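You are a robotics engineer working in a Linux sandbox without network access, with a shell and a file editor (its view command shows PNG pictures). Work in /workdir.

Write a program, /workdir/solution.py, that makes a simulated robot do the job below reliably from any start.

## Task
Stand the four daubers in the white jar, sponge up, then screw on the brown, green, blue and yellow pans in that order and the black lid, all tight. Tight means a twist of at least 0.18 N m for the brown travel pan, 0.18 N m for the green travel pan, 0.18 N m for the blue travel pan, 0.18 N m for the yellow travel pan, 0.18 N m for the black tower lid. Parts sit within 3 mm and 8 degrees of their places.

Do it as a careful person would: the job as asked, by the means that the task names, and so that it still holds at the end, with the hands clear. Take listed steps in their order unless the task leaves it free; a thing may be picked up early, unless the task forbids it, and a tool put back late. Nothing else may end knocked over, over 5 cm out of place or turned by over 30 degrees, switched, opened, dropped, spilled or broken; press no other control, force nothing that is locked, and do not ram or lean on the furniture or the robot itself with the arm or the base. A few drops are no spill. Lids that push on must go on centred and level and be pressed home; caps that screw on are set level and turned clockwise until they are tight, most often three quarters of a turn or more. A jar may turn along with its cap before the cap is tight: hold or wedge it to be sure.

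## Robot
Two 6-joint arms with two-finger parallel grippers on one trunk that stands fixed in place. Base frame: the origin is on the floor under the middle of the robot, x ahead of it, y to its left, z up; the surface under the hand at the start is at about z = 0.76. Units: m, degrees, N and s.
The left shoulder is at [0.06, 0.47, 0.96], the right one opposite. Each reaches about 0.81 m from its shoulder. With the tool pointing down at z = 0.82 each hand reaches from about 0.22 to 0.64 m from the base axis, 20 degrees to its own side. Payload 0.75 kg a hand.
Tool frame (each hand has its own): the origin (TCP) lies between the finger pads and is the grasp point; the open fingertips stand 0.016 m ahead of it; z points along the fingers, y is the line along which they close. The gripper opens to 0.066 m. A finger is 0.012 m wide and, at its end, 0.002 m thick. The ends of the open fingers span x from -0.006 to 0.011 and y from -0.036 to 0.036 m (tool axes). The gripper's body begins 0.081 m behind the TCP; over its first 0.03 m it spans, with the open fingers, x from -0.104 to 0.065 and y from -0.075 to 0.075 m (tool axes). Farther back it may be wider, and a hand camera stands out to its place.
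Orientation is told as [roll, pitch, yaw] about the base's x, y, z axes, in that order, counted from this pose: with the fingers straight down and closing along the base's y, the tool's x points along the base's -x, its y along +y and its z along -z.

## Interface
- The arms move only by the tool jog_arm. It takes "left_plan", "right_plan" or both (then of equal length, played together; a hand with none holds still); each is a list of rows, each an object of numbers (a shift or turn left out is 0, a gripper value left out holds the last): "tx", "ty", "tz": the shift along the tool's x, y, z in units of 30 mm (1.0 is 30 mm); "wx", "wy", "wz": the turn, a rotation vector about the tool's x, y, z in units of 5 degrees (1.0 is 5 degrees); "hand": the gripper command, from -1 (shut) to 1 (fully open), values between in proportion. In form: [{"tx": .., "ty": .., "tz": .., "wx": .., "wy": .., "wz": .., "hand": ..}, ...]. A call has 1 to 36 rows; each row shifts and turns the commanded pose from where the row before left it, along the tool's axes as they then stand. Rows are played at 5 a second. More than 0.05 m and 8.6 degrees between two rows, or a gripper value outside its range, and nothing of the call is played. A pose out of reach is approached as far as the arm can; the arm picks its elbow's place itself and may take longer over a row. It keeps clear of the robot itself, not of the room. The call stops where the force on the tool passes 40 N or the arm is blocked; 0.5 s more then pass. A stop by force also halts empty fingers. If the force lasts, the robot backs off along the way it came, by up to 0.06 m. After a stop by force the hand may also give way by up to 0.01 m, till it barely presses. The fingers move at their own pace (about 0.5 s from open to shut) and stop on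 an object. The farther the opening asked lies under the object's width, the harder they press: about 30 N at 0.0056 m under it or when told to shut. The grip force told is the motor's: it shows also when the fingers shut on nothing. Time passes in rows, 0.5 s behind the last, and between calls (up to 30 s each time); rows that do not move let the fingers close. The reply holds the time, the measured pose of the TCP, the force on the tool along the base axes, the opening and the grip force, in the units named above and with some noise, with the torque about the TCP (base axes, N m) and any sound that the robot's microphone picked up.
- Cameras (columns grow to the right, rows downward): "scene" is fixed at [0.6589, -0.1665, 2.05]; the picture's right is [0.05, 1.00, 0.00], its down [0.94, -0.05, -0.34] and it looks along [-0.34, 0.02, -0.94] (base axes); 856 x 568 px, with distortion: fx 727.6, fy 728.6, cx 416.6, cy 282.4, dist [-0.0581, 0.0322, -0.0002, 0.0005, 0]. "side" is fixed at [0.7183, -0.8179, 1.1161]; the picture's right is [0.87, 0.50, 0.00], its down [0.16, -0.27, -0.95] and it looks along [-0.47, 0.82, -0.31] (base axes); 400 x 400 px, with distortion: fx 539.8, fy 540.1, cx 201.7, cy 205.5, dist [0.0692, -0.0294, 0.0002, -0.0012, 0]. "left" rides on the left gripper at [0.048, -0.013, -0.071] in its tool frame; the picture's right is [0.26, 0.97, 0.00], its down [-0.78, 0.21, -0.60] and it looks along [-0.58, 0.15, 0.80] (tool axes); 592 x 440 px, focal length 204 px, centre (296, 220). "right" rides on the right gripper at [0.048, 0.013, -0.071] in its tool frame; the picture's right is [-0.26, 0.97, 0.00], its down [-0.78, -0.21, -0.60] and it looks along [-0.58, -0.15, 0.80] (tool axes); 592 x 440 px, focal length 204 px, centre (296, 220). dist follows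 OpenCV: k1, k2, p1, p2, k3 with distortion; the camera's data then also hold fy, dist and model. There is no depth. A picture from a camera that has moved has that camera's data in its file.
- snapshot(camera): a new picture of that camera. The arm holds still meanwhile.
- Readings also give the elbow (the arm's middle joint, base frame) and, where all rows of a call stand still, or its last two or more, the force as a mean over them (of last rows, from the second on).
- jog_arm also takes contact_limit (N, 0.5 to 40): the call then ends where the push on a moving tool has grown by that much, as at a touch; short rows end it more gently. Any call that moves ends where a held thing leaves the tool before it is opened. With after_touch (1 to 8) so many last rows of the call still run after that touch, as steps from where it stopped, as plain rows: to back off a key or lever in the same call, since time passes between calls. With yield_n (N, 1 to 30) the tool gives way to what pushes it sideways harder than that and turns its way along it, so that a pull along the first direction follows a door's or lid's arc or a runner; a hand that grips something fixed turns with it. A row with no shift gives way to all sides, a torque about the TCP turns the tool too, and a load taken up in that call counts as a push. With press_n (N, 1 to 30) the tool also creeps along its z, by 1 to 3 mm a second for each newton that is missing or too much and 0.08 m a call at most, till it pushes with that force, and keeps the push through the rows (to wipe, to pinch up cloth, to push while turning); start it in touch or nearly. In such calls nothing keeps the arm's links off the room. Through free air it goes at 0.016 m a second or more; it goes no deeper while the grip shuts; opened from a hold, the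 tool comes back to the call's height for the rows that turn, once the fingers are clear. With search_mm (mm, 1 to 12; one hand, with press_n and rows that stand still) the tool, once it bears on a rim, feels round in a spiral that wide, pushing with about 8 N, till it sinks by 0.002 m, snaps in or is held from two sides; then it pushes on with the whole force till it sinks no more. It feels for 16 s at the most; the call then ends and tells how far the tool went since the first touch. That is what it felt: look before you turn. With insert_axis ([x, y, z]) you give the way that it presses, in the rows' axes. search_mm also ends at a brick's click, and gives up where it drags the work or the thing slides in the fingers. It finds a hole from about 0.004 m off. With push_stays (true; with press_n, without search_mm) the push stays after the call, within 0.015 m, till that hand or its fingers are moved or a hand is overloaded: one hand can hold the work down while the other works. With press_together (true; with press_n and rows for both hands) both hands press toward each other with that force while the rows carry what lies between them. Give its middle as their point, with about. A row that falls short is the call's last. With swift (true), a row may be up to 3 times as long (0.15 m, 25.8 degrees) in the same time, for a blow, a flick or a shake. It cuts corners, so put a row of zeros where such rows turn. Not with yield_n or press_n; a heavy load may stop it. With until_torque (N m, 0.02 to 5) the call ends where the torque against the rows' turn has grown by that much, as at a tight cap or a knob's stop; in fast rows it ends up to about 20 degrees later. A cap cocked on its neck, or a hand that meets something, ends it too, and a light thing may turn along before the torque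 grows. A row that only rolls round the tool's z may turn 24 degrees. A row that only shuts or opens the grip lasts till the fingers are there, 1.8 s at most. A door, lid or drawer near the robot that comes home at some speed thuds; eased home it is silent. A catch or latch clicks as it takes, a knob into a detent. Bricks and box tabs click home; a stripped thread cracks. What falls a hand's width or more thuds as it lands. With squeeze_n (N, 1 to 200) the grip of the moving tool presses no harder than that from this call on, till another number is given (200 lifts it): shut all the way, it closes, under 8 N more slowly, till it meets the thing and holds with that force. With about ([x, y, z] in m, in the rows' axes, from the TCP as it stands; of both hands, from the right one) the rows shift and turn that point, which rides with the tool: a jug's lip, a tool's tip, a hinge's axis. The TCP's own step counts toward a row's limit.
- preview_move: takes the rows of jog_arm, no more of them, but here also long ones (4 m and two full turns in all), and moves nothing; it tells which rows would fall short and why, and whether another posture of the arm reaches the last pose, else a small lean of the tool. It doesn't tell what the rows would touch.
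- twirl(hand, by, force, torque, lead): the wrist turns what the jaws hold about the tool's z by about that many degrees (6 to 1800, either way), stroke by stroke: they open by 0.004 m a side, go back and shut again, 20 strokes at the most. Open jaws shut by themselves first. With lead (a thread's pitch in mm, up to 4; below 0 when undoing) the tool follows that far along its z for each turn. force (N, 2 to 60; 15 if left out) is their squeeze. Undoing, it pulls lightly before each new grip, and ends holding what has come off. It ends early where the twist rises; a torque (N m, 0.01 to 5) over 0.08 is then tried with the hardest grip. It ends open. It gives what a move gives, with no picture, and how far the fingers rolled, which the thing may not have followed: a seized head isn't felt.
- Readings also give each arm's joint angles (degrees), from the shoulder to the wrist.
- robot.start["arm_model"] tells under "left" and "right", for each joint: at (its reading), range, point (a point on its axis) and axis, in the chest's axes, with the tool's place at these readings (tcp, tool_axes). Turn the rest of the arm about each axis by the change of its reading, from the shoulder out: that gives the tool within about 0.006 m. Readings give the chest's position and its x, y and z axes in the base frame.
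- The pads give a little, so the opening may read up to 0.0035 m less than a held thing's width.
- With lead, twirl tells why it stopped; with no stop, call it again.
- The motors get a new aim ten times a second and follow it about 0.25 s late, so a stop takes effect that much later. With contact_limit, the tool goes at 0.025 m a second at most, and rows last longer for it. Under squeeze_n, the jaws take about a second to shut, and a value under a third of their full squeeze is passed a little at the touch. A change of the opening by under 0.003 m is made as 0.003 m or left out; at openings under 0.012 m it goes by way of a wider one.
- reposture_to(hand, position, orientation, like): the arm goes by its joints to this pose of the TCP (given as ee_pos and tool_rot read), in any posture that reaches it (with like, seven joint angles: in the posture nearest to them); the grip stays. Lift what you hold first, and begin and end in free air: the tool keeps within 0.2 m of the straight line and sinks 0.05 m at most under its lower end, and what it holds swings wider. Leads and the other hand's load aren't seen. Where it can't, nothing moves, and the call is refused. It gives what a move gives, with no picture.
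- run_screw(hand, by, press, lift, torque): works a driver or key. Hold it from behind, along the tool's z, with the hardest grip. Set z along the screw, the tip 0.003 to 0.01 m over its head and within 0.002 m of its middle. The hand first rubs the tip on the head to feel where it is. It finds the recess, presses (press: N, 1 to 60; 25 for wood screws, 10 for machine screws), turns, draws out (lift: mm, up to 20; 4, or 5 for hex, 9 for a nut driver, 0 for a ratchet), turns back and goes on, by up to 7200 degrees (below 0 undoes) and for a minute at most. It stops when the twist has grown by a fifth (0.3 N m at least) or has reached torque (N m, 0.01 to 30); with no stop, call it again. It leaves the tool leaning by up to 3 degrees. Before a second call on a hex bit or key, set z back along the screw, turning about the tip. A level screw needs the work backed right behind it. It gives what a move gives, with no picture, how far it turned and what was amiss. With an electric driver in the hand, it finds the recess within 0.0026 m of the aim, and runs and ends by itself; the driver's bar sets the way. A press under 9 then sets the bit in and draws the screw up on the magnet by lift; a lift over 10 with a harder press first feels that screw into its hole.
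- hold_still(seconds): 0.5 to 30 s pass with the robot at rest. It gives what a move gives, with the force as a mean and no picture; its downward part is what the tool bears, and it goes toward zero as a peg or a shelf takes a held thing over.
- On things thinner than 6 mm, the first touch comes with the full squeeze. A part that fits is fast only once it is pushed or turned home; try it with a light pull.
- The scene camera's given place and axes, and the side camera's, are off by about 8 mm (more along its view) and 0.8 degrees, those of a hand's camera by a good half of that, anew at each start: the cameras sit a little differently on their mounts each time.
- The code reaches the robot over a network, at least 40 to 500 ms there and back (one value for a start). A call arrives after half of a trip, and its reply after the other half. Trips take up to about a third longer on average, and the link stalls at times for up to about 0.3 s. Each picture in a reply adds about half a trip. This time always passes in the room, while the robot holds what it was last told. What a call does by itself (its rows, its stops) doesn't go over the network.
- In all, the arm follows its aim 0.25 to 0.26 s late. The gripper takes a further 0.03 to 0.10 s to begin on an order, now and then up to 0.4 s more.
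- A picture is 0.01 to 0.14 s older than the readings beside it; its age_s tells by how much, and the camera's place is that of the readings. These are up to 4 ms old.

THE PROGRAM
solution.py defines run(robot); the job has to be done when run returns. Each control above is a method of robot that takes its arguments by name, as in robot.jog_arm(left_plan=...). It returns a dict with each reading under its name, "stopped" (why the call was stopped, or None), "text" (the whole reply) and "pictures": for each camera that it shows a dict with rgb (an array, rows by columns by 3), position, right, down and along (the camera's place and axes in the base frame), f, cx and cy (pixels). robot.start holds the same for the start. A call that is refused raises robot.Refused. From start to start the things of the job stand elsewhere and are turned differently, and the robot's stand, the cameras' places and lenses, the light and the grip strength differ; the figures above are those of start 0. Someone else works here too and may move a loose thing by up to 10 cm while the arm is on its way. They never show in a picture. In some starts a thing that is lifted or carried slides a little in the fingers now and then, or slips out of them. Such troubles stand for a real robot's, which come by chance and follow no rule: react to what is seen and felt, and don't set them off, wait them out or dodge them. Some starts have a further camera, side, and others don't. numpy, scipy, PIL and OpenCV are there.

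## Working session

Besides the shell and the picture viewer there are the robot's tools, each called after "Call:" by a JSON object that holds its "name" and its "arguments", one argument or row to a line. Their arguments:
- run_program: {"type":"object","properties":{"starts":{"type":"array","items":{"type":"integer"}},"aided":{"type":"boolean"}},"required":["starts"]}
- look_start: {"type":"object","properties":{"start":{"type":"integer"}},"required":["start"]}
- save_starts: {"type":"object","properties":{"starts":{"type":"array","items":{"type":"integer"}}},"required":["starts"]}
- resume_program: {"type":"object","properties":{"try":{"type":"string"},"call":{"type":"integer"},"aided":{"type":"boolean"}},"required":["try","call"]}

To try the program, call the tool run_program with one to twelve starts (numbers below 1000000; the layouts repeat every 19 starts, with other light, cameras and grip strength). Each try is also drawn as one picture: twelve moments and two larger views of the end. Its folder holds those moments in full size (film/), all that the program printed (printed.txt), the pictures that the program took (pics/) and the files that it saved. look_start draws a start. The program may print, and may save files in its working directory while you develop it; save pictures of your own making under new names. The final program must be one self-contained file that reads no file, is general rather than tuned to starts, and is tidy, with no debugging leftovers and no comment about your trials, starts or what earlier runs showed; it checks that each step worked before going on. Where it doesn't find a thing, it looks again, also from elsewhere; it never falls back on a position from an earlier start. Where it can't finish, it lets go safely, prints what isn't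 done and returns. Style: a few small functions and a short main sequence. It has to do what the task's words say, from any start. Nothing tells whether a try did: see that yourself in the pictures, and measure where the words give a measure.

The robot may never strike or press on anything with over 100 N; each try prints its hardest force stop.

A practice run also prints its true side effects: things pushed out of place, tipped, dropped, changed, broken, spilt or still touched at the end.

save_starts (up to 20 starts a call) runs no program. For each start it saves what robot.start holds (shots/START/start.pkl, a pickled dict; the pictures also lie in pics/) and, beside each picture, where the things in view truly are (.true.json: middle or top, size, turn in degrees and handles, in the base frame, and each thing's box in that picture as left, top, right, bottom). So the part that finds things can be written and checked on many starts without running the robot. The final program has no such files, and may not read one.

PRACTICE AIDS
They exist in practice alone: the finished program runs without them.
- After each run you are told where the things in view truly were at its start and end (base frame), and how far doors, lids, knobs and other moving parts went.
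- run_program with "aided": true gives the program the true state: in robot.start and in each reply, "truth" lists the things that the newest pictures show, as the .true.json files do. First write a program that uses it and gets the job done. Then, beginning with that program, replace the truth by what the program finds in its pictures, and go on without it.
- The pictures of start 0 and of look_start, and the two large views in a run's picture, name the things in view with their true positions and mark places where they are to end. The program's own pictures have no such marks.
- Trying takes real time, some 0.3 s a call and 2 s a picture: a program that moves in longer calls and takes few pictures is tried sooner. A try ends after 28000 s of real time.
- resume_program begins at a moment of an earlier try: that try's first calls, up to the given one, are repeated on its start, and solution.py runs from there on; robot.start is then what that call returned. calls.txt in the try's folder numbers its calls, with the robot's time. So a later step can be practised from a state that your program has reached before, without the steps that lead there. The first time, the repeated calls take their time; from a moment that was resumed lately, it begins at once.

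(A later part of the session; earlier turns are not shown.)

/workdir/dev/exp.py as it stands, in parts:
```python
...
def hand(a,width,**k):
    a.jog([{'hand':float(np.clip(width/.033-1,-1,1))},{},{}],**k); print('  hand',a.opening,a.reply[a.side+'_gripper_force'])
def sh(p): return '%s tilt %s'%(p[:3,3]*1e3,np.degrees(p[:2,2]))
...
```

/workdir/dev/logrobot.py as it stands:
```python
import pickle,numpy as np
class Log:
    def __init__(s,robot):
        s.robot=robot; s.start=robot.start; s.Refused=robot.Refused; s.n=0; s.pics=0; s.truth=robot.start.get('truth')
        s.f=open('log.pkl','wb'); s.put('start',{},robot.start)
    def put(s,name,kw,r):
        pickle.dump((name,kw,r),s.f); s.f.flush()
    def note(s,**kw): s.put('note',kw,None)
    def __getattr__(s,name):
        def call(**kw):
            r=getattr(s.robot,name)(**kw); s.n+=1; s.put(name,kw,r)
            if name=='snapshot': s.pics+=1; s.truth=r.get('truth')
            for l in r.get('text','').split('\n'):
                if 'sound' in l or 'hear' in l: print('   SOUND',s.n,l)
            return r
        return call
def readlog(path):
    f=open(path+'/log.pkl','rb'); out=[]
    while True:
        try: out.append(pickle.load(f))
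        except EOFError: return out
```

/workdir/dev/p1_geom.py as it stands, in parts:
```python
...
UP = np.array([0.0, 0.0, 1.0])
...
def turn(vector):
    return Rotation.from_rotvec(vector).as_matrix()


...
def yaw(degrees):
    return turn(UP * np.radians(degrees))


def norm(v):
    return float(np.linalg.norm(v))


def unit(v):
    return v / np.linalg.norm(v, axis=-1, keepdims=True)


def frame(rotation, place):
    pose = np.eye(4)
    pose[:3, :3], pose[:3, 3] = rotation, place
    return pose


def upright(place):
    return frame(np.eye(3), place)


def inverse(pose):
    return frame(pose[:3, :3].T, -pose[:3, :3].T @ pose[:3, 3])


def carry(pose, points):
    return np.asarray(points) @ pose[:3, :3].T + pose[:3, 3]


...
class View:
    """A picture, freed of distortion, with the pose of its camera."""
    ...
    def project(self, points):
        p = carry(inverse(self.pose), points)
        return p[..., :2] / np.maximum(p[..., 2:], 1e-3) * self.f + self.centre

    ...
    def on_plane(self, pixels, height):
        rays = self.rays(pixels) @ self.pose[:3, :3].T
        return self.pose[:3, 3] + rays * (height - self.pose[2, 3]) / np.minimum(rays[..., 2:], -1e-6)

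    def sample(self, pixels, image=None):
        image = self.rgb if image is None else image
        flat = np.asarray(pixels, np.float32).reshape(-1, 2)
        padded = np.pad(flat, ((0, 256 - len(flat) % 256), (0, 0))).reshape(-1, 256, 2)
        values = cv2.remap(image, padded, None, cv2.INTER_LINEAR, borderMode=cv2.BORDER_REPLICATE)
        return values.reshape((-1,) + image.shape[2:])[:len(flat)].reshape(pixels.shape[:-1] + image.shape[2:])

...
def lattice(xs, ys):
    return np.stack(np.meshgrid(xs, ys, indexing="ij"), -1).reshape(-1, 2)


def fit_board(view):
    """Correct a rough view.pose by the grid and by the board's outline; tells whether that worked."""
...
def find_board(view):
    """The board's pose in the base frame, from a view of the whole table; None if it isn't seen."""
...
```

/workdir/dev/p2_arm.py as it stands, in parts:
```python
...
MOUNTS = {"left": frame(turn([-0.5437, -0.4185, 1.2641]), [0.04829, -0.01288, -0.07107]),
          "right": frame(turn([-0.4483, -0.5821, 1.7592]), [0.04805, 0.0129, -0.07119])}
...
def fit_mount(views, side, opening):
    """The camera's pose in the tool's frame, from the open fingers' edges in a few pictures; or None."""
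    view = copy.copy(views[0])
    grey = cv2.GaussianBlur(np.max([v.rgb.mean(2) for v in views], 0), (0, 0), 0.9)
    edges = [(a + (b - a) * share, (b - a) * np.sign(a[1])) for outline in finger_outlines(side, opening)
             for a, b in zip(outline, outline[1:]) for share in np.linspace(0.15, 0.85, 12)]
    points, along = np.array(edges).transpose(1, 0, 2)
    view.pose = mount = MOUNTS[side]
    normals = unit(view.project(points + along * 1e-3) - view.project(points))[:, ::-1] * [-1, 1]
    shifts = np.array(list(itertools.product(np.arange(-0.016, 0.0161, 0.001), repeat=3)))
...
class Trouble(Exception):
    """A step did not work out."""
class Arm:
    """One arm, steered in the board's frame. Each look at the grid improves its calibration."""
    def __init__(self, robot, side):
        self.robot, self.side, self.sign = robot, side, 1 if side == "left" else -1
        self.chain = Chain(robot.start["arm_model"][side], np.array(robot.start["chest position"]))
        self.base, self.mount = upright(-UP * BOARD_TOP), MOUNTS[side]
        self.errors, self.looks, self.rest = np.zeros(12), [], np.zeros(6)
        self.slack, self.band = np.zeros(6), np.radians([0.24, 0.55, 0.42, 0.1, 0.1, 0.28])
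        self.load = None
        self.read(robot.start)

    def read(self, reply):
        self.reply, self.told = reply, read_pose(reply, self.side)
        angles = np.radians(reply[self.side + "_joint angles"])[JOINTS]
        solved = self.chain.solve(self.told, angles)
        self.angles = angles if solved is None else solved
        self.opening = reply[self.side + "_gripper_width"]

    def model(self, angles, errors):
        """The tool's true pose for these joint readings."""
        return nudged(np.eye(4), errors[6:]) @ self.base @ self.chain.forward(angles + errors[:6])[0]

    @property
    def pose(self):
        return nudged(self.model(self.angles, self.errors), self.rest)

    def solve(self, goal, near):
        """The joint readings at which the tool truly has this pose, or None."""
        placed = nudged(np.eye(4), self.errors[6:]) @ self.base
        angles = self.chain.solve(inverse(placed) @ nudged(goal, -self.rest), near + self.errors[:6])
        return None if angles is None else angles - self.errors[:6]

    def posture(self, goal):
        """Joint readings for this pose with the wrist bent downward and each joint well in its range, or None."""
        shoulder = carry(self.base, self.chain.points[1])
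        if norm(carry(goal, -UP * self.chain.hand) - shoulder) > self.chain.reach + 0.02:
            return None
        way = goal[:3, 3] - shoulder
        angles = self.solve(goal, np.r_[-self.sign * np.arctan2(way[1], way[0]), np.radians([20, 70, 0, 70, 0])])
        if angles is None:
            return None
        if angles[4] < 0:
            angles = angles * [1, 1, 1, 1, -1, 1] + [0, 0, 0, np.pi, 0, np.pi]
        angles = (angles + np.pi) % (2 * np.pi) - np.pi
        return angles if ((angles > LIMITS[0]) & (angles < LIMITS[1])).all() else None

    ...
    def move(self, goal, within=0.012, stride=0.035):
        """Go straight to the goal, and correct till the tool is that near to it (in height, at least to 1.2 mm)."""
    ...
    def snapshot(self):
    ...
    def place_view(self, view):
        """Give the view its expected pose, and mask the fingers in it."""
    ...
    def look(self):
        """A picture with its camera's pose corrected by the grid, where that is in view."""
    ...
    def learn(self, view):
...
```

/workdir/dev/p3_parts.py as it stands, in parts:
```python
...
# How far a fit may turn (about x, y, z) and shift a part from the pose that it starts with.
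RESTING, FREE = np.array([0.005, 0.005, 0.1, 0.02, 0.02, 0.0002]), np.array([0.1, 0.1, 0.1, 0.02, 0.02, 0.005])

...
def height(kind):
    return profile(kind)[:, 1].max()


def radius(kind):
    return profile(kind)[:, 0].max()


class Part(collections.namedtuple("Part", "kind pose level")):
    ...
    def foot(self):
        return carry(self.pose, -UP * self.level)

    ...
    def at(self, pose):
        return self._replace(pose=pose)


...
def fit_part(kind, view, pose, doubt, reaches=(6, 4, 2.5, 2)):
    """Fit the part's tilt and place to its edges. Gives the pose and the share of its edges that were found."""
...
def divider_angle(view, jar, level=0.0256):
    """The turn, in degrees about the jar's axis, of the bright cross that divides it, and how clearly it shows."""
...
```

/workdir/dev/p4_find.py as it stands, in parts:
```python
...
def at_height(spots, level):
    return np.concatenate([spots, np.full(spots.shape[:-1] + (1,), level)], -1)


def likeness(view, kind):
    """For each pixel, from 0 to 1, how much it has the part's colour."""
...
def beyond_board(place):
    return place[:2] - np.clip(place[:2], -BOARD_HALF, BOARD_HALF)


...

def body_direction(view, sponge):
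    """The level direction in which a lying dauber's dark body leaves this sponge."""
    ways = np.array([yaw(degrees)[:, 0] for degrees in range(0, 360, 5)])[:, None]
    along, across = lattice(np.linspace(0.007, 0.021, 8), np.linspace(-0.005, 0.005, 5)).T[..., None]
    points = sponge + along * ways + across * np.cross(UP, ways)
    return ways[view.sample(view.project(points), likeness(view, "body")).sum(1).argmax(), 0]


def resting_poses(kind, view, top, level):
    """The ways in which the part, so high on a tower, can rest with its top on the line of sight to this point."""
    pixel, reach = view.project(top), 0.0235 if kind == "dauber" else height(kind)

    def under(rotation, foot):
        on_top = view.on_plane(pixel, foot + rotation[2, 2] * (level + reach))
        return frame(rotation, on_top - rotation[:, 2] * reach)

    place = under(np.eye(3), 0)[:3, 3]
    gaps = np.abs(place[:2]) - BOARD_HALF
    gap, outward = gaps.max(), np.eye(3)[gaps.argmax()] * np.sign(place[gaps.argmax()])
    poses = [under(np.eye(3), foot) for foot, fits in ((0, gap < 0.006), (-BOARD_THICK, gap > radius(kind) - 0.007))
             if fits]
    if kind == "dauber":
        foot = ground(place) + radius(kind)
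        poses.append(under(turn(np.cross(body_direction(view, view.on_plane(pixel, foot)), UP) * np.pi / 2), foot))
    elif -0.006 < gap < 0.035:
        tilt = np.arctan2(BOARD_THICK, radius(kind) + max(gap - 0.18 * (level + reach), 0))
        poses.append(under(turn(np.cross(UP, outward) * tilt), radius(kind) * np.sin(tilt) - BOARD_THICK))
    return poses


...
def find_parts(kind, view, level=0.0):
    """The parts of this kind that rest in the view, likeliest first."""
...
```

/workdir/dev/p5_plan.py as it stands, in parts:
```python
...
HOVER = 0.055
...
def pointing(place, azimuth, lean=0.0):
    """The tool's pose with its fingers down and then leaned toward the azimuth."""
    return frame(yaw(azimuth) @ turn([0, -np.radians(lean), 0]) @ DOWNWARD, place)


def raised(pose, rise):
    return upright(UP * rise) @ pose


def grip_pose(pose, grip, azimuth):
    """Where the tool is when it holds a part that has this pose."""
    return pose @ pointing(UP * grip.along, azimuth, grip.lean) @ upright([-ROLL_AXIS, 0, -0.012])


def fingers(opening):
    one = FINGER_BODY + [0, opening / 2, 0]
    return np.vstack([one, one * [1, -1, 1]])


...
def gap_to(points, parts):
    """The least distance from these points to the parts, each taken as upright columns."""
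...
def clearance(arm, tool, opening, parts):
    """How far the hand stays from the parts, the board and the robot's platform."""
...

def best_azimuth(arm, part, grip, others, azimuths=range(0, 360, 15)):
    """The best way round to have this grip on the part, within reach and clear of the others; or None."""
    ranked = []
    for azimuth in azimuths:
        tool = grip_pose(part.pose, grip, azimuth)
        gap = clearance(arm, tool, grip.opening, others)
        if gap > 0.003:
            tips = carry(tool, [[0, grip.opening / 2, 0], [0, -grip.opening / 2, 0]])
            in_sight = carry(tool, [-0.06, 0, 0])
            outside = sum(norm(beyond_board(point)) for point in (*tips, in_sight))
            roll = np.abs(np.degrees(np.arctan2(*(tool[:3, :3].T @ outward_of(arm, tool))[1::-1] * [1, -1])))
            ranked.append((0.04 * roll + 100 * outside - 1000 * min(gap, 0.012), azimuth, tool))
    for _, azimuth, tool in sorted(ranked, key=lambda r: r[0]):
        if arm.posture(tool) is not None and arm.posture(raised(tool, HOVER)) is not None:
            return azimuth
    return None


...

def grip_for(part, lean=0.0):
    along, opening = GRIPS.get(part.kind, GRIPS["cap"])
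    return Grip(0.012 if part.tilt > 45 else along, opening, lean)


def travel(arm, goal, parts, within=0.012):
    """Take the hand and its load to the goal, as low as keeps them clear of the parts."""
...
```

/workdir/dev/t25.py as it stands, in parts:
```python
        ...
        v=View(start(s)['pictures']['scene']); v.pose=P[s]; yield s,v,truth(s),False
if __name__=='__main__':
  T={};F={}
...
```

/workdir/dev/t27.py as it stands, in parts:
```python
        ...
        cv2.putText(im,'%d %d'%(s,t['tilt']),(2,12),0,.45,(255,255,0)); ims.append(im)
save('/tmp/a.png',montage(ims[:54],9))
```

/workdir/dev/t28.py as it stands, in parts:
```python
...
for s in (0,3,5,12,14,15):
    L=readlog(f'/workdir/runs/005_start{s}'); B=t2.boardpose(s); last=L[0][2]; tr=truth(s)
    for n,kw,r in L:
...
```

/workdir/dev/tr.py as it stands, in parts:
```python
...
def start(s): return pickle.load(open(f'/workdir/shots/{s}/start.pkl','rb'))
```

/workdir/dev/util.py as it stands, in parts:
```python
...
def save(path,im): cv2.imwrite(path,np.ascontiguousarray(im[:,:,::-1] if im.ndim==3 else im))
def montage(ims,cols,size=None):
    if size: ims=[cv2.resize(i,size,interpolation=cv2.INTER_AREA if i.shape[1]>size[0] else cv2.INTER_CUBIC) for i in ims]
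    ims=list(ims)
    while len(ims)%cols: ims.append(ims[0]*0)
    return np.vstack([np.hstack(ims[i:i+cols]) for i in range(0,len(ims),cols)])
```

```bash
cd /workdir/dev; python3 - <<'E'
p='p4_find.py'; s=open(p).read()
s=s.replace('''def body_direction(view, sponge):
    """The level direction in which a lying dauber's dark body leaves this sponge."""
    ways = np.array([yaw(degrees)[:, 0] for degrees in range(0, 360, 5)])[:, None]
    along, across = lattice(np.linspace(0.007, 0.021, 8), np.linspace(-0.005, 0.005, 5)).T[..., None]
    points = sponge + along * ways + across * np.cross(UP, ways)
    return ways[view.sample(view.project(points), likeness(view, "body")).sum(1).argmax(), 0]
''','''def lying(azimuth):
    return yaw(azimuth) @ turn([0, np.pi / 2, 0])


def lying_azimuth(view, sponge):
    """The way in which a lying dauber with this sponge points, going by its dark body."""
    body = at_height(lattice(np.linspace(-0.021, -0.007, 8), np.linspace(-0.005, 0.005, 5)), 0)
    points = np.array([sponge + body @ yaw(azimuth).T for azimuth in range(0, 360, 5)])
    return 5 * view.sample(view.project(points), likeness(view, "body")).sum(1).argmax()
''').replace("under(turn(np.cross(body_direction(view, view.on_plane(pixel, foot)), UP) * np.pi / 2), foot)","under(lying(lying_azimuth(view, view.on_plane(pixel, foot))), foot)")
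open(p,'w').write(s)
p='p5_plan.py'; s=open(p).read()
a=s.index('def best_azimuth'); b=s.index('def grip_for')
s=s[:a]+'''def best_azimuth(arm, part, grip, others):
    """The best way round to have this grip on the part, within reach and clear of the others; or None."""
    ranked = []
    for azimuth in range(0, 360, 180 if part.tilt > 45 else 15):
        tool = grip_pose(part.pose, grip, azimuth)
        gap = clearance(arm, tool, grip.opening, others) if arm.spare_reach(tool) > 0 else 0
        if gap > 0.003:
            tips_and_sight = carry(tool, [[0, grip.opening / 2, 0], [0, -grip.opening / 2, 0], [-0.06, 0, 0]])
            outside = sum(norm(beyond_board(point)) for point in tips_and_sight)
            backward = tool[:2, 0] @ unit((tool[:3, 3] - arm.shoulder)[:2])
            ranked.append((3 * backward + 100 * outside - 1000 * min(gap, 0.012), azimuth, tool))
    for _, azimuth, tool in sorted(ranked, key=lambda r: r[0]):
        if all(arm.posture(raised(tool, rise)) is not None for rise in (0, HOVER + 0.015)):
            return azimuth
    return None


'''+s[b:]
open(p,'w').write(s)
p='p2_arm.py'; s=open(p).read()
s=s.replace('''    def posture(self, goal):''','''    @property
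    def shoulder(self):
        return carry(self.base, self.chain.points[1])

    def spare_reach(self, goal):
        return self.chain.reach - norm(carry(goal, -UP * self.chain.hand) - self.shoulder)

    def posture(self, goal):''').replace('''        shoulder = carry(self.base, self.chain.points[1])
        if norm(carry(goal, -UP * self.chain.hand) - shoulder) > self.chain.reach + 0.02:
            return None
        way = goal[:3, 3] - shoulder
''','''        if self.spare_reach(goal) < 0:
            return None
        way = goal[:3, 3] - self.shoulder
''')
open(p,'w').write(s)
E
cat > p6_handle.py <<'E'
from p5_plan import *

# ---------------------------------------------------------------- getting ready, and looking over the table

CAPS = ["brown", "green", "blue", "yellow", "lid"]
FIRST_LEVEL, TIER = 0.0288, 0.0135


class Job:
    """The arms, what is done so far, and where the parts were last seen."""

    def __init__(self, robot):
        self.robot, self.left, self.right = robot, Arm(robot, "left"), Arm(robot, "right")
        self.scene_pose, self.tower, self.loose = None, None, []
        self.daubers_in, self.caps_on = 0, 0

    def others(self, part=None):
        return [other for other in self.loose + [self.tower] if other is not None and other is not part]

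    def replace(self, old, new):
        if old is self.tower:
            self.tower = new
        else:
            self.loose = [part for part in self.loose if part is not old] + ([new] if new else [])
        return new


def cap_level(index):
    return FIRST_LEVEL + index * TIER


def park(arm, parts):
    """Take the arm out of the scene camera's view."""
    goal = arm.base @ pointing([0.24, arm.sign * 0.44, 1.03], 0)
    if norm((goal - arm.pose)[:3, 3]) > 0.05:
        if arm.pose[2, 3] < 0.12:
            arm.move(raised(arm.pose, min(0.03, 0.12 - arm.pose[2, 3])))
        travel(arm, goal, parts, 0.03)


def scene_view(job):
    for arm in (job.right, job.left):
        park(arm, job.others())
    view = View(job.robot.snapshot(camera="scene")["pictures"]["scene"])
    if job.scene_pose is not None:
        view.pose = job.scene_pose
    return view


def calibrate(arm):
    """Find the hand camera's mount and the arm's errors from looks at the board."""
    taken = []
    for x, y, z, azimuth in [(-0.06, 0.17, 0.15, 30), (-0.03, 0.19, 0.12, 75), (-0.05, 0.2, 0.12, 10),
                             (-0.06, 0.12, 0.13, 50), (0, 0.21, 0.17, 100), (-0.07, 0.16, 0.19, 0)]:
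        goal = pointing([x, arm.sign * y, z], -arm.sign * azimuth)
        if arm.posture(goal) is None:
            continue
        arm.move(goal)
        taken.append((arm.snapshot(), arm.angles))
        mount = fit_mount([view for view, _ in taken], arm.side, arm.opening) if len(taken) > 2 else None
        if mount is None:
            continue
        arm.mount, now = mount, arm.angles
        for view, arm.angles in taken:
            arm.place_view(view)
            if fit_board(view):
                arm.learn(view)
        arm.angles = now
        say("calibrated", arm.side, len(taken), len(arm.looks), (mount - MOUNTS[arm.side])[:3, 3] * 1000, np.degrees(arm.errors[:9]), arm.errors[9:] * 1000)  #dbg
        if len(arm.looks) > 1:
            return
    raise Trouble("the %s hand's camera could not be calibrated" % arm.side)


def get_ready(job):
    view = scene_view(job)
    board = find_board(view)
    if board is None:
        raise Trouble("the board was not found")
    for arm in (job.left, job.right):
        if len(arm.looks) < 2:
            arm.base = inverse(board)
            calibrate(arm)
            park(arm, [])
    job.scene_pose = view.pose


def sweep(job):
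    """Views of the board and its surroundings from the hands."""
    for arm in (job.right, job.left):
        for y in (0.28, 0.14, 0.0):
            goal = pointing([-0.02, arm.sign * y, 0.2], 0)
            if arm.posture(goal) is not None:
                travel(arm, goal, job.others())
                yield arm.look()
        park(arm, job.others())


def survey(job):
    """Find the tower and the loose parts; where the scene camera misses one, look from the hands as well."""
    top, level = (CAPS[job.caps_on - 1], cap_level(job.caps_on - 1)) if job.caps_on else ("jar", 0.0)
    wanted = {top: 1, "dauber": 4 - job.daubers_in, **{kind: 1 for kind in CAPS[job.caps_on:]}}
    found = []
    for view in itertools.chain([scene_view(job)], sweep(job)):
        for kind in wanted:
            for part in find_parts(kind, view, level if kind == top else 0.0) if wanted[kind] else ():
                if wanted[kind] and all(norm((part.top - other.top)[:2]) > max(radius(other.kind), 0.012) for other in found):
                    found.append(part)
                    wanted[kind] -= 1
        if not wanted[top]:
            job.tower = next(part for part in found if part.kind == top)
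            job.loose = [part for part in found if part is not job.tower]
        if not any(wanted.values()):
            break
    say("survey", *["%s%s%s" % (p.kind[:3], (p.foot[:2] * 1000).round().astype(int), "t%d" % p.tilt if p.tilt > 3 else "") for p in found], {k: n for k, n in wanted.items() if n})  #dbg
    for arm in (job.right, job.left):
        park(arm, job.others())
    if wanted[top]:
        raise Trouble("the jar was not found")


# ---------------------------------------------------------------- taking parts and putting them down

def seen_again(view, part):
    """The part as this view shows it, near where it was."""
    found = sorted(find_parts(part.kind, view, part.level), key=lambda other: norm((other.top - part.top)[:2]))
    if not found or norm((found[0].top - part.top)[:2]) > 0.025:
        raise Trouble("the %s is not where it was" % part.kind)
    say("   seen", part.kind, sh(found[0].pose), "moved", (found[0].pose - part.pose)[:3, 3] * 1000)  #dbg
    return found[0]


def check_load(arm, view):
    """Measure anew how the part sits in the fingers."""
    expected = arm.pose @ arm.load.pose
    for drop in (0, 0.003, 0.006):
        pose, quality = fit_part(arm.load.kind, view, raised(expected, -drop), HELD, (8, 5, 3, 2))
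        say("   load", sh(inverse(arm.pose) @ pose), "was", sh(arm.load.pose), "q %.2f" % quality)  #dbg
        if quality > 0.5:
            arm.load = arm.load.at(inverse(arm.pose) @ pose)
            return
    raise Trouble("the %s does not sit in the fingers as it should" % arm.load.kind)


def holds(arm, kind):
    return abs(arm.opening - 2 * radius(kind) + 0.0015) < 0.003


def take(job, arm, part, grip, azimuth):
    """Look at the part from above the grip and lift it. Where it lies otherwise than thought, only note that."""
    if abs(arm.opening - grip.opening) > 0.003:
        arm.grip(grip.opening)
    travel(arm, raised(grip_pose(part.pose, grip, azimuth), HOVER), job.others())
    seen = job.replace(part, seen_again(arm.look(), part))
    if norm((seen.pose - part.pose)[:3, 3]) > 0.007 or seen.pose[:3, 2] @ part.pose[:3, 2] < 0.995:
        return seen
    tool = grip_pose(seen.pose, grip, azimuth)
    arm.move(raised(tool, height(seen.kind) + 0.006 - grip.along + 0.006), 0.0012)
    arm.move(raised(tool, 0.006), 0.005, 0.012)
    arm.move(tool, 0.001, 0.012)
    arm.grip(0, squeeze_n=15 if seen.kind == "dauber" else 200)
    say("   grip", arm.opening, arm.reply[arm.side + "_gripper_force"])  #dbg
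    if not holds(arm, seen.kind):
        raise Trouble("the fingers missed the %s" % seen.kind)
    in_hand = inverse(arm.pose) @ seen.pose
    in_hand[1, 3] -= carry(in_hand, UP * grip.along)[1]
    arm.load, arm.release = seen.at(in_hand), grip.opening
    job.replace(seen, None)
    arm.move(raised(arm.pose, 0.02), 0.008, 0.012)
    return seen


def tool_for(arm, pose, like):
    """The tool's pose, turned as little as may be from the given one, at which its load has this pose."""
    axis = like[:3, :3] @ arm.load.pose[:3, 2]
    rotation = turn(np.cross(axis, pose[:3, 2])) @ like[:3, :3]
    return frame(rotation, pose[:3, 3] - rotation @ arm.load.pose[:3, 3])


def let_go(arm):
    arm.grip(arm.release, squeeze_n=200)
    arm.load = None
    arm.move(raised(arm.pose, 0.03), 0.008, 0.012)


def put_down(job, arm, goal, like):
    """Set the load down with the goal's pose, the tool being about as given."""
    travel(arm, raised(like, 0.035), job.others())
    check_load(arm, arm.look())
    tool = tool_for(arm, goal.pose, like)
    arm.move(raised(tool, 0.006), 0.005, 0.012)
    arm.move(raised(tool, -0.0005), 0.002, 0.012)
    let_go(arm)


def free_spots(job, part, room, fits):
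    """Places on the board with that much room round them for which the test holds, the roomiest first."""
    spots = at_height(lattice(np.arange(-0.075, 0.076, 0.015), np.arange(-0.225, 0.226, 0.015)), 0)
    gaps = np.array([gap_to(spot[None], job.others(part)) for spot in spots]) - radius(part.kind)
    costs = np.array([fits(spot) for spot in spots]) - 2 * np.minimum(gaps, 0.045)
    return [spots[i] for i in np.argsort(costs) if gaps[i] > room and np.isfinite(costs[i])]


def builder_cost(job, spot):
    """How awkward a spot is for the right hand to work at from straight above."""
    away, ahead = norm((spot - job.right.shoulder)[:2]), carry(inverse(job.right.base), spot)[0]
    return np.inf if away > 0.57 or ahead < 0.27 else max(away - 0.53, 0) + max(0.31 - ahead, 0)


def upright_grip(job, part):
    """The azimuth at which the right hand can take the part along its axis, or None."""
    return None if part.tilt > 45 else best_azimuth(job.right, part, grip_for(part), job.others(part))


def plan_move(job, part, spots):
    """An arm, a grip, its azimuth, and the part's and the tool's pose at one of the spots."""
    others = job.others(part)
    for lean in (45, -45, 90, -90) if part.tilt > 45 else (0, 12, 24, 36):
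        grip = grip_for(part, lean)
        rests = [lying(azimuth) for azimuth in range(0, 360, 45)] if abs(lean) == 90 else [np.eye(3)]
        for arm in (job.right, job.left):
            azimuth = best_azimuth(arm, part, grip, others)
            for spot, rest in itertools.product(spots, rests) if azimuth is not None else ():
                goal = part.at(frame(rest, spot + UP * (radius(part.kind) if abs(lean) == 90 else part.level)))
                there = best_azimuth(arm, goal, grip, others)
                if there is not None and can_go_on(job, goal, others):
                    return arm, grip, azimuth, goal, grip_pose(goal.pose, grip, there)
    raise Trouble("there is no way to move the %s" % part.kind)


def can_go_on(job, part, others):
    leans = (45, -45) if part.tilt > 45 else (0,)
    return any(best_azimuth(job.right, part, grip_for(part, lean), others) is not None for lean in leans)


def move_part(job, part, spots):
    """Bring the part to one of the spots, upright if that can be done; gives it as it is then."""
    arm, grip, azimuth, goal, tool = plan_move(job, part, spots)
    say("move", part.kind, arm.side, grip, azimuth, "to", goal.foot * 1000)  #dbg
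    park(job.left if arm is job.right else job.right, job.others())
    on_tower = part is job.tower
    seen = take(job, arm, part, grip, azimuth)
    if not arm.load:
        return seen
    put_down(job, arm, goal, tool)
    if on_tower:
        job.tower = goal
    else:
        job.loose.append(goal)
    return goal


def fetch(job, kind):
    """Get a part of this kind into the right hand, held along its axis."""
    parts = [part for part in job.loose if part.kind == kind]
    if not parts:
        raise Trouble("no loose %s was found" % kind)
    part = min(parts, key=lambda part: (upright_grip(job, part) is None, norm(part.foot - job.tower.foot)))
    for _ in range(8):
        azimuth = upright_grip(job, part)
        if azimuth is None:
            here = part.foot
            part = move_part(job, part, free_spots(
                job, part, 0.02, lambda spot: builder_cost(job, spot) + 0.3 * norm(spot - here)))
        else:
            park(job.left, job.others())
            part = take(job, job.right, part, grip_for(part), azimuth)
            if job.right.load:
                return
    raise Trouble("the %s could not be taken" % kind)
E
python3 - <<'E'
p='/workdir/dev/p3_parts.py'; s=open(p).read()
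s=s.replace('''RESTING, FREE = np.array([0.005, 0.005, 0.1, 0.02, 0.02, 0.0002]), np.array([0.1, 0.1, 0.1, 0.02, 0.02, 0.005])''','''RESTING = np.array([0.005, 0.005, 0.1, 0.02, 0.02, 0.0002])
HELD = np.array([0.03, 0.03, 0.03, 0.003, 0.003, 0.0005])
FREE = np.array([0.1, 0.1, 0.1, 0.02, 0.02, 0.005])''')
open(p,'w').write(s)
p='/workdir/dev/p2_arm.py'; s=open(p).read()
s=s.replace("        self.load = None\n","        self.load, self.release = None, 0.066\n")
open(p,'w').write(s)
E
cat > ../solution.py <<'E'
import sys,pickle; sys.path.insert(0,'/workdir/dev')
from p6_handle import *
from logrobot import Log
def tell(job,B,name):
    for t in job.robot.snapshot(camera='scene')['truth']:
        if name in t['name']: print('   TRUE',t['name'],carry(inverse(B),t['centre'])*1e3,t['yaw'],t['tilt'])
def run(robot):
    job=Job(Log(robot)); a=job.right
    b=[t for t in robot.start['truth'] if t['name']=='grey project board'][0]; B=frame(yaw(b['yaw']+90),b['centre'][:2]+[.766])
    get_ready(job)
    for n in range(4):
        survey(job); fetch(job,'dauber')
        jar=job.tower; w=unit((jar.foot-a.shoulder)*[1,1,0]); az=np.degrees(np.arctan2(w[1],w[0]))
        travel(a,pointing(jar.foot+w*.018+UP*.1,az),job.others()); v=a.look(); check_load(a,v); jar=job.tower=seen_again(v,jar)
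        t=[t for t in job.robot.truth if 'jar' in t['name']][0]; ang=(t['yaw']-(b['yaw']+90))%90; print('divider',divider_angle(v,jar.pose),'true',ang)
        c=jar.foot+yaw(ang+45+90*n)[:,0]*.0134
        like=pointing(c,az)
        a.move(tool_for(a,upright(c+UP*.044),like),.002); v=a.look(); check_load(a,v)
        p,q=fit_part('jar',v,jar.pose,RESTING); print('jar again',(p-jar.pose)[:3,3]*1e3,q)
        c=c+(p-jar.pose)[:3,3]*[1,1,0]
        tips=carry(inverse(a.load.pose),[0,0,.016])[2]; print('tips',tips)
        for z,wi in ((.036,.0008),(.028,.0006),(.0355-tips,.0008)): a.move(tool_for(a,upright(c+UP*z),like),wi,.008)
        v=a.look(); print(sh(a.pose@a.load.pose),c*1e3); a.release=.021
        let_go(a); job.daubers_in+=1
        a.move(pointing(jar.foot+w*.018+UP*.1,az)); v=a.look(); tell(job,B,'dauber')
E
```

```text
(no output)
```

Call:
{"name": "run_program", "arguments": {
  "starts": [1],
  "aided": true
}}

```text
start 1: the program crashed; ended at 118 s after 68 calls; force stops 0; side effects: tower dauber1 is still touched; picture: runs/019_start1/film.png
truly, at the start (base frame, m): white dauber jar middle [0.393, -0.112, 0.783], turned 97.0 degrees; dauber middle [0.454, -0.057, 0.78], turned 176.0 degrees; dauber middle [0.425, -0.22, 0.78], turned 116.0 degrees; dauber middle [0.329, 0.005, 0.78], turned -98.0 degrees; dauber middle [0.524, -0.056, 0.774], turned -7.0 degrees; brown travel pan middle [0.302, -0.242, 0.775], turned -2.0 degrees; green travel pan middle [0.355, 0.13, 0.775], turned -60.0 degrees; blue travel pan middle [0.485, -0.145, 0.775], turned 173.0 degrees; yellow travel pan middle [0.469, 0.013, 0.775], turned 14.0 degrees; black tower lid middle [0.421, -0.302, 0.773], turned 116.0 degrees; grey project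 board middle [0.386, -0.09, 0.763], turned -91.0 degrees
truly, at the end (base frame, m): white dauber jar middle [0.391, -0.112, 0.783], turned 98.0 degrees; dauber middle [0.397, -0.101, 0.784], turned 169.0 degrees; dauber middle [0.4, -0.105, 0.85], turned 117.0 degrees; dauber middle [0.329, 0.005, 0.78], turned -98.0 degrees; dauber middle [0.524, -0.056, 0.774], turned -7.0 degrees; brown travel pan middle [0.302, -0.242, 0.775], turned -2.0 degrees; green travel pan middle [0.355, 0.13, 0.775], turned -60.0 degrees; blue travel pan middle [0.485, -0.145, 0.775], turned 173.0 degrees; yellow travel pan middle [0.469, 0.013, 0.775], turned 14.0 degrees; black tower lid middle [0.421, -0.302, 0.773], turned 116.0 degrees; grey project board middle [0.386, -0.09, 0.763], turned -91.0 degrees; fine red paintbrush middle [0.624, -0.041, 0.768], turned -33.0 degrees; glass craft mat middle [0.74, -0.033, 0.762], turned -90.0 degrees; landscape card middle [0.748, -0.088, 0.767], turned -136.0 degrees; red rubber stamp strip middle [0.727, -0.294, 0.762], turned -99.0 degrees; cloud stencil pack middle [0.722, -0.274, 0.764], turned -81.0 degrees
.6 32.1] tilt [ 1.  -0.9] was [ 2.8  0.1 32.1] tilt [ 0.1 -0.2] q 0.48
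   load [ 0.4  0.3 35.2] tilt [ 0.5 -0.9] was [ 2.8  0.1 32.1] tilt [ 0.1 -0.2] q 0.51
   seen jar [  7.2 -22.2  -0.1] tilt [ 0.1 -0.1] moved [ 0.3  0.1 -0.1]
divider (9.0, 0.452428936958313) true 8.0
   move 2.0 [-1.3  1.  -0.8]
   look 11 [ 0.  -0.  -0.1]
   load [-1.  -0.1 35.3] tilt [ 3.7 -1.2] was [ 0.4  0.3 35.2] tilt [ 0.5 -0.9] q 0.62
jar again [-0.   0.1  0.1] 0.841354250907898
tips 0.019334520367241335
   move 0.8 [-1.4  0.4 -0.1] [ 0.6 -0.2 -0.7]
   move 0.6 [-0.2 -0.8  1.3] [1.6 1.3 1.3] [-2.3 -4.1 -3.1] [0.7 2.4 1.6] [0.6 1.  1.3] [-0.2 -0.8  0.2] [-0.3 -0.9 -1.9] [0.2 0.7 1.2]
   move 0.8 [ 0.1 -0.3 -2. ] [0.3 0.  0.7]
   look 12 [0.1 0.3 0.3]
[ 14.7 -11.6  15.4] tilt [ 0.3 -0. ] [ 15.2 -11.4  -0.1]
   move 8.0 [-0.3  1.4 -0.6]
   look 13 [ 0.1 -0.2 -0.4]
   TRUE white dauber jar [  5.4 -21.9  17. ] 98.0 0
   TRUE dauber [ 11.2 -10.8  18. ] 169.0 0
   TRUE dauber [  41.3 -129.3   14. ] 116.0 0
   TRUE dauber [-58.6  94.   14. ] -98.0 0
   TRUE dauber [137.4  36.4   8. ] -7.0 0
survey jar[  5 -22] dau[-58  94] dau[138  36] dau[  41 -129] bro[ -82 -153] gre[-33 220] blu[100 -54] yel[ 82 104] lid[  38 -211] {}
   look 16 [-0.3  0.5  0.5]
   seen dauber [  41.2 -129.3    0. ] tilt [0. 0.] moved [-0. -0.  0.]
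   move 1.2 [-2.4 -1.1 -0.3] [ 0.5 -0.3  0.3]
   move 5.0 [ 1.   0.1 -2. ]
   move 1.0 [-1.9 -0.7 -0.3] [ 1.7  0.3 -0.1] [-0.2 -0.6  0.9]
   grip 0.0138 14.4
   move 8.0 [0.9 0.5 0.6]
   look 17 [ 0.2 -0.3 -0.4]
   load [ 3.1  0.6 29.1] tilt [ 0.5 -0.6] was [ 4.1 -0.  29. ] tilt [-0.   0.1] q 0.35
   load [ 2.2  0.4 32.1] tilt [-0.1 -0.8] was [ 4.1 -0.  29. ] tilt [-0.   0.1] q 0.40
   load [ 1.4  0.2 35. ] tilt [-0.9 -0.8] was [ 4.1 -0.  29. ] tilt [-0.   0.1] q 0.43
Traceback (most recent call last):
  File "solution.py", line 14, in run
    travel(a,pointing(jar.foot+w*.018+UP*.1,az),job.others()); v=a.look(); check_load(a,v); jar=job.tower=seen_again(v,jar)
                                                                           ~~~~~~~~~~^^^^^
  File "/workdir/dev/p6_handle.py", line 142, in check_load
    raise Trouble("the %s does not sit in the fingers as it should" % arm.load.kind)
p2_arm.Trouble: the dauber does not sit in the fingers as it should
```

```bash
cd /workdir/dev; cat > show.py <<'E'
"""show.py run idx[:zoom] ... : pictures of a run by look number, flipped upright"""
import sys; from p6_handle import *; from logrobot import readlog; from util import *
def looks(run):
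    L=readlog('/workdir/runs/'+run); out={}; n=0
    for name,kw,r in L:
        if name=='snapshot':
            n+=1; v=View(r['pictures'][kw['camera']]); v.truth=r.get('truth'); v.cam=kw['camera']; out[n]=v
        if name=='note' and 'mount' in kw:
            a=Arm.__new__(Arm); a.side=kw['side']; a.mount=kw['mount']; a.opening=kw['opening']
            class X(Arm): pose=kw['tool']
            a.__class__=X; a.place_view(v); v.pose=kw['pose']; v.tool=kw['tool']; v.opening=kw['opening']; v.mount=kw['mount']
    return out
def crop(v,c,half,size=480,marks=()):
    m=v.project(c); s=half*v.f/norm(v.pose[:3,3]-c); k=size/2/s
    M=np.array([[k,0,size/2-k*m[0]],[0,k,size/2-k*m[1]]])
    im=np.clip(cv2.warpAffine(v.rgb,M,(size,size),flags=cv2.INTER_CUBIC)*1.3,0,255).astype(np.uint8)
    for P in marks:
        for p in v.project(P)@M[:,:2].T+M[:,2]: cv2.circle(im,tuple(np.round(p).astype(int)),1,(255,0,0),-1)
    return im
if __name__=='__main__':
    V=looks(sys.argv[1]); ims=[]
    for a in sys.argv[2:]:
        n,*z=a.split(':'); v=V[int(n)]
        im=crop(v,carry(v.tool,[0,0,float(z[1]) if len(z)>1 else .03]),float(z[0])) if z else cv2.resize(np.clip(v.rgb*1.2,0,255).astype('u1'),(480,480))
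        cv2.putText(im,a,(3,14),0,.5,(255,255,0)); ims.append(im)
    save('/tmp/a.png',montage(ims,min(3,len(ims))))
E
head -32 ../runs/019_start1/printed.txt; python3 show.py 019_start1 10:.05 11:.05 12:.05 13:.05:.07 17:.05 17:.025:.015
```

```text
calibrated left 3 3 [-0.6 -5.2  1.9] [ 0.   0.1 -0.  -2.8  0.3 -0.5  0.  -0.1  0.2] [-5.2 -7.2 -1. ]
calibrated right 3 3 [-4.2 -2.3  7.5] [ 0.2 -0.2 -0.2 -3.7  0.5 -1.4 -0.1 -0.1  0.7] [-2.4  6.3 -2.1]
survey jar[  7 -22] dau[68 34] dau[-58  94] dau[138  36] dau[  41 -129] bro[ -82 -153] gre[-33 220] blu[100 -54] yel[ 82 104] lid[  38 -211] {}
   look 9 [-3.9  0.8 -1.7]
   seen dauber [68.1 33.6 -0. ] tilt [0. 0.] moved [ 0.  -0.1 -0. ]
   move 1.2 [ 0.2  0.8 -2. ] [-0.1  0.8  0.8]
   move 5.0 [-1.3 -1.2 -2. ]
   move 1.0 [ 0.7 -0.6  1.9] [0.5 0.1 0.8]
   grip 0.0137 14.0
   move 8.0 [0.2 0.  3.2]
   look 10 [-0.1 -0.1 -0.2]
   load [ 1.5  0.6 32.1] tilt [ 1.  -0.9] was [ 2.8  0.1 32.1] tilt [ 0.1 -0.2] q 0.48
   load [ 0.4  0.3 35.2] tilt [ 0.5 -0.9] was [ 2.8  0.1 32.1] tilt [ 0.1 -0.2] q 0.51
   seen jar [  7.2 -22.2  -0.1] tilt [ 0.1 -0.1] moved [ 0.3  0.1 -0.1]
divider (9.0, 0.452428936958313) true 8.0
   move 2.0 [-1.3  1.  -0.8]
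   look 11 [ 0.  -0.  -0.1]
   load [-1.  -0.1 35.3] tilt [ 3.7 -1.2] was [ 0.4  0.3 35.2] tilt [ 0.5 -0.9] q 0.62
jar again [-0.   0.1  0.1] 0.841354250907898
tips 0.019334520367241335
   move 0.8 [-1.4  0.4 -0.1] [ 0.6 -0.2 -0.7]
   move 0.6 [-0.2 -0.8  1.3] [1.6 1.3 1.3] [-2.3 -4.1 -3.1] [0.7 2.4 1.6] [0.6 1.  1.3] [-0.2 -0.8  0.2] [-0.3 -0.9 -1.9] [0.2 0.7 1.2]
   move 0.8 [ 0.1 -0.3 -2. ] [0.3 0.  0.7]
   look 12 [0.1 0.3 0.3]
[ 14.7 -11.6  15.4] tilt [ 0.3 -0. ] [ 15.2 -11.4  -0.1]
   move 8.0 [-0.3  1.4 -0.6]
   look 13 [ 0.1 -0.2 -0.4]
   TRUE white dauber jar [  5.4 -21.9  17. ] 98.0 0
   TRUE dauber [ 11.2 -10.8  18. ] 169.0 0
   TRUE dauber [  41.3 -129.3   14. ] 116.0 0
   TRUE dauber [-58.6  94.   14. ] -98.0 0
   TRUE dauber [137.4  36.4   8. ] -7.0 0
```

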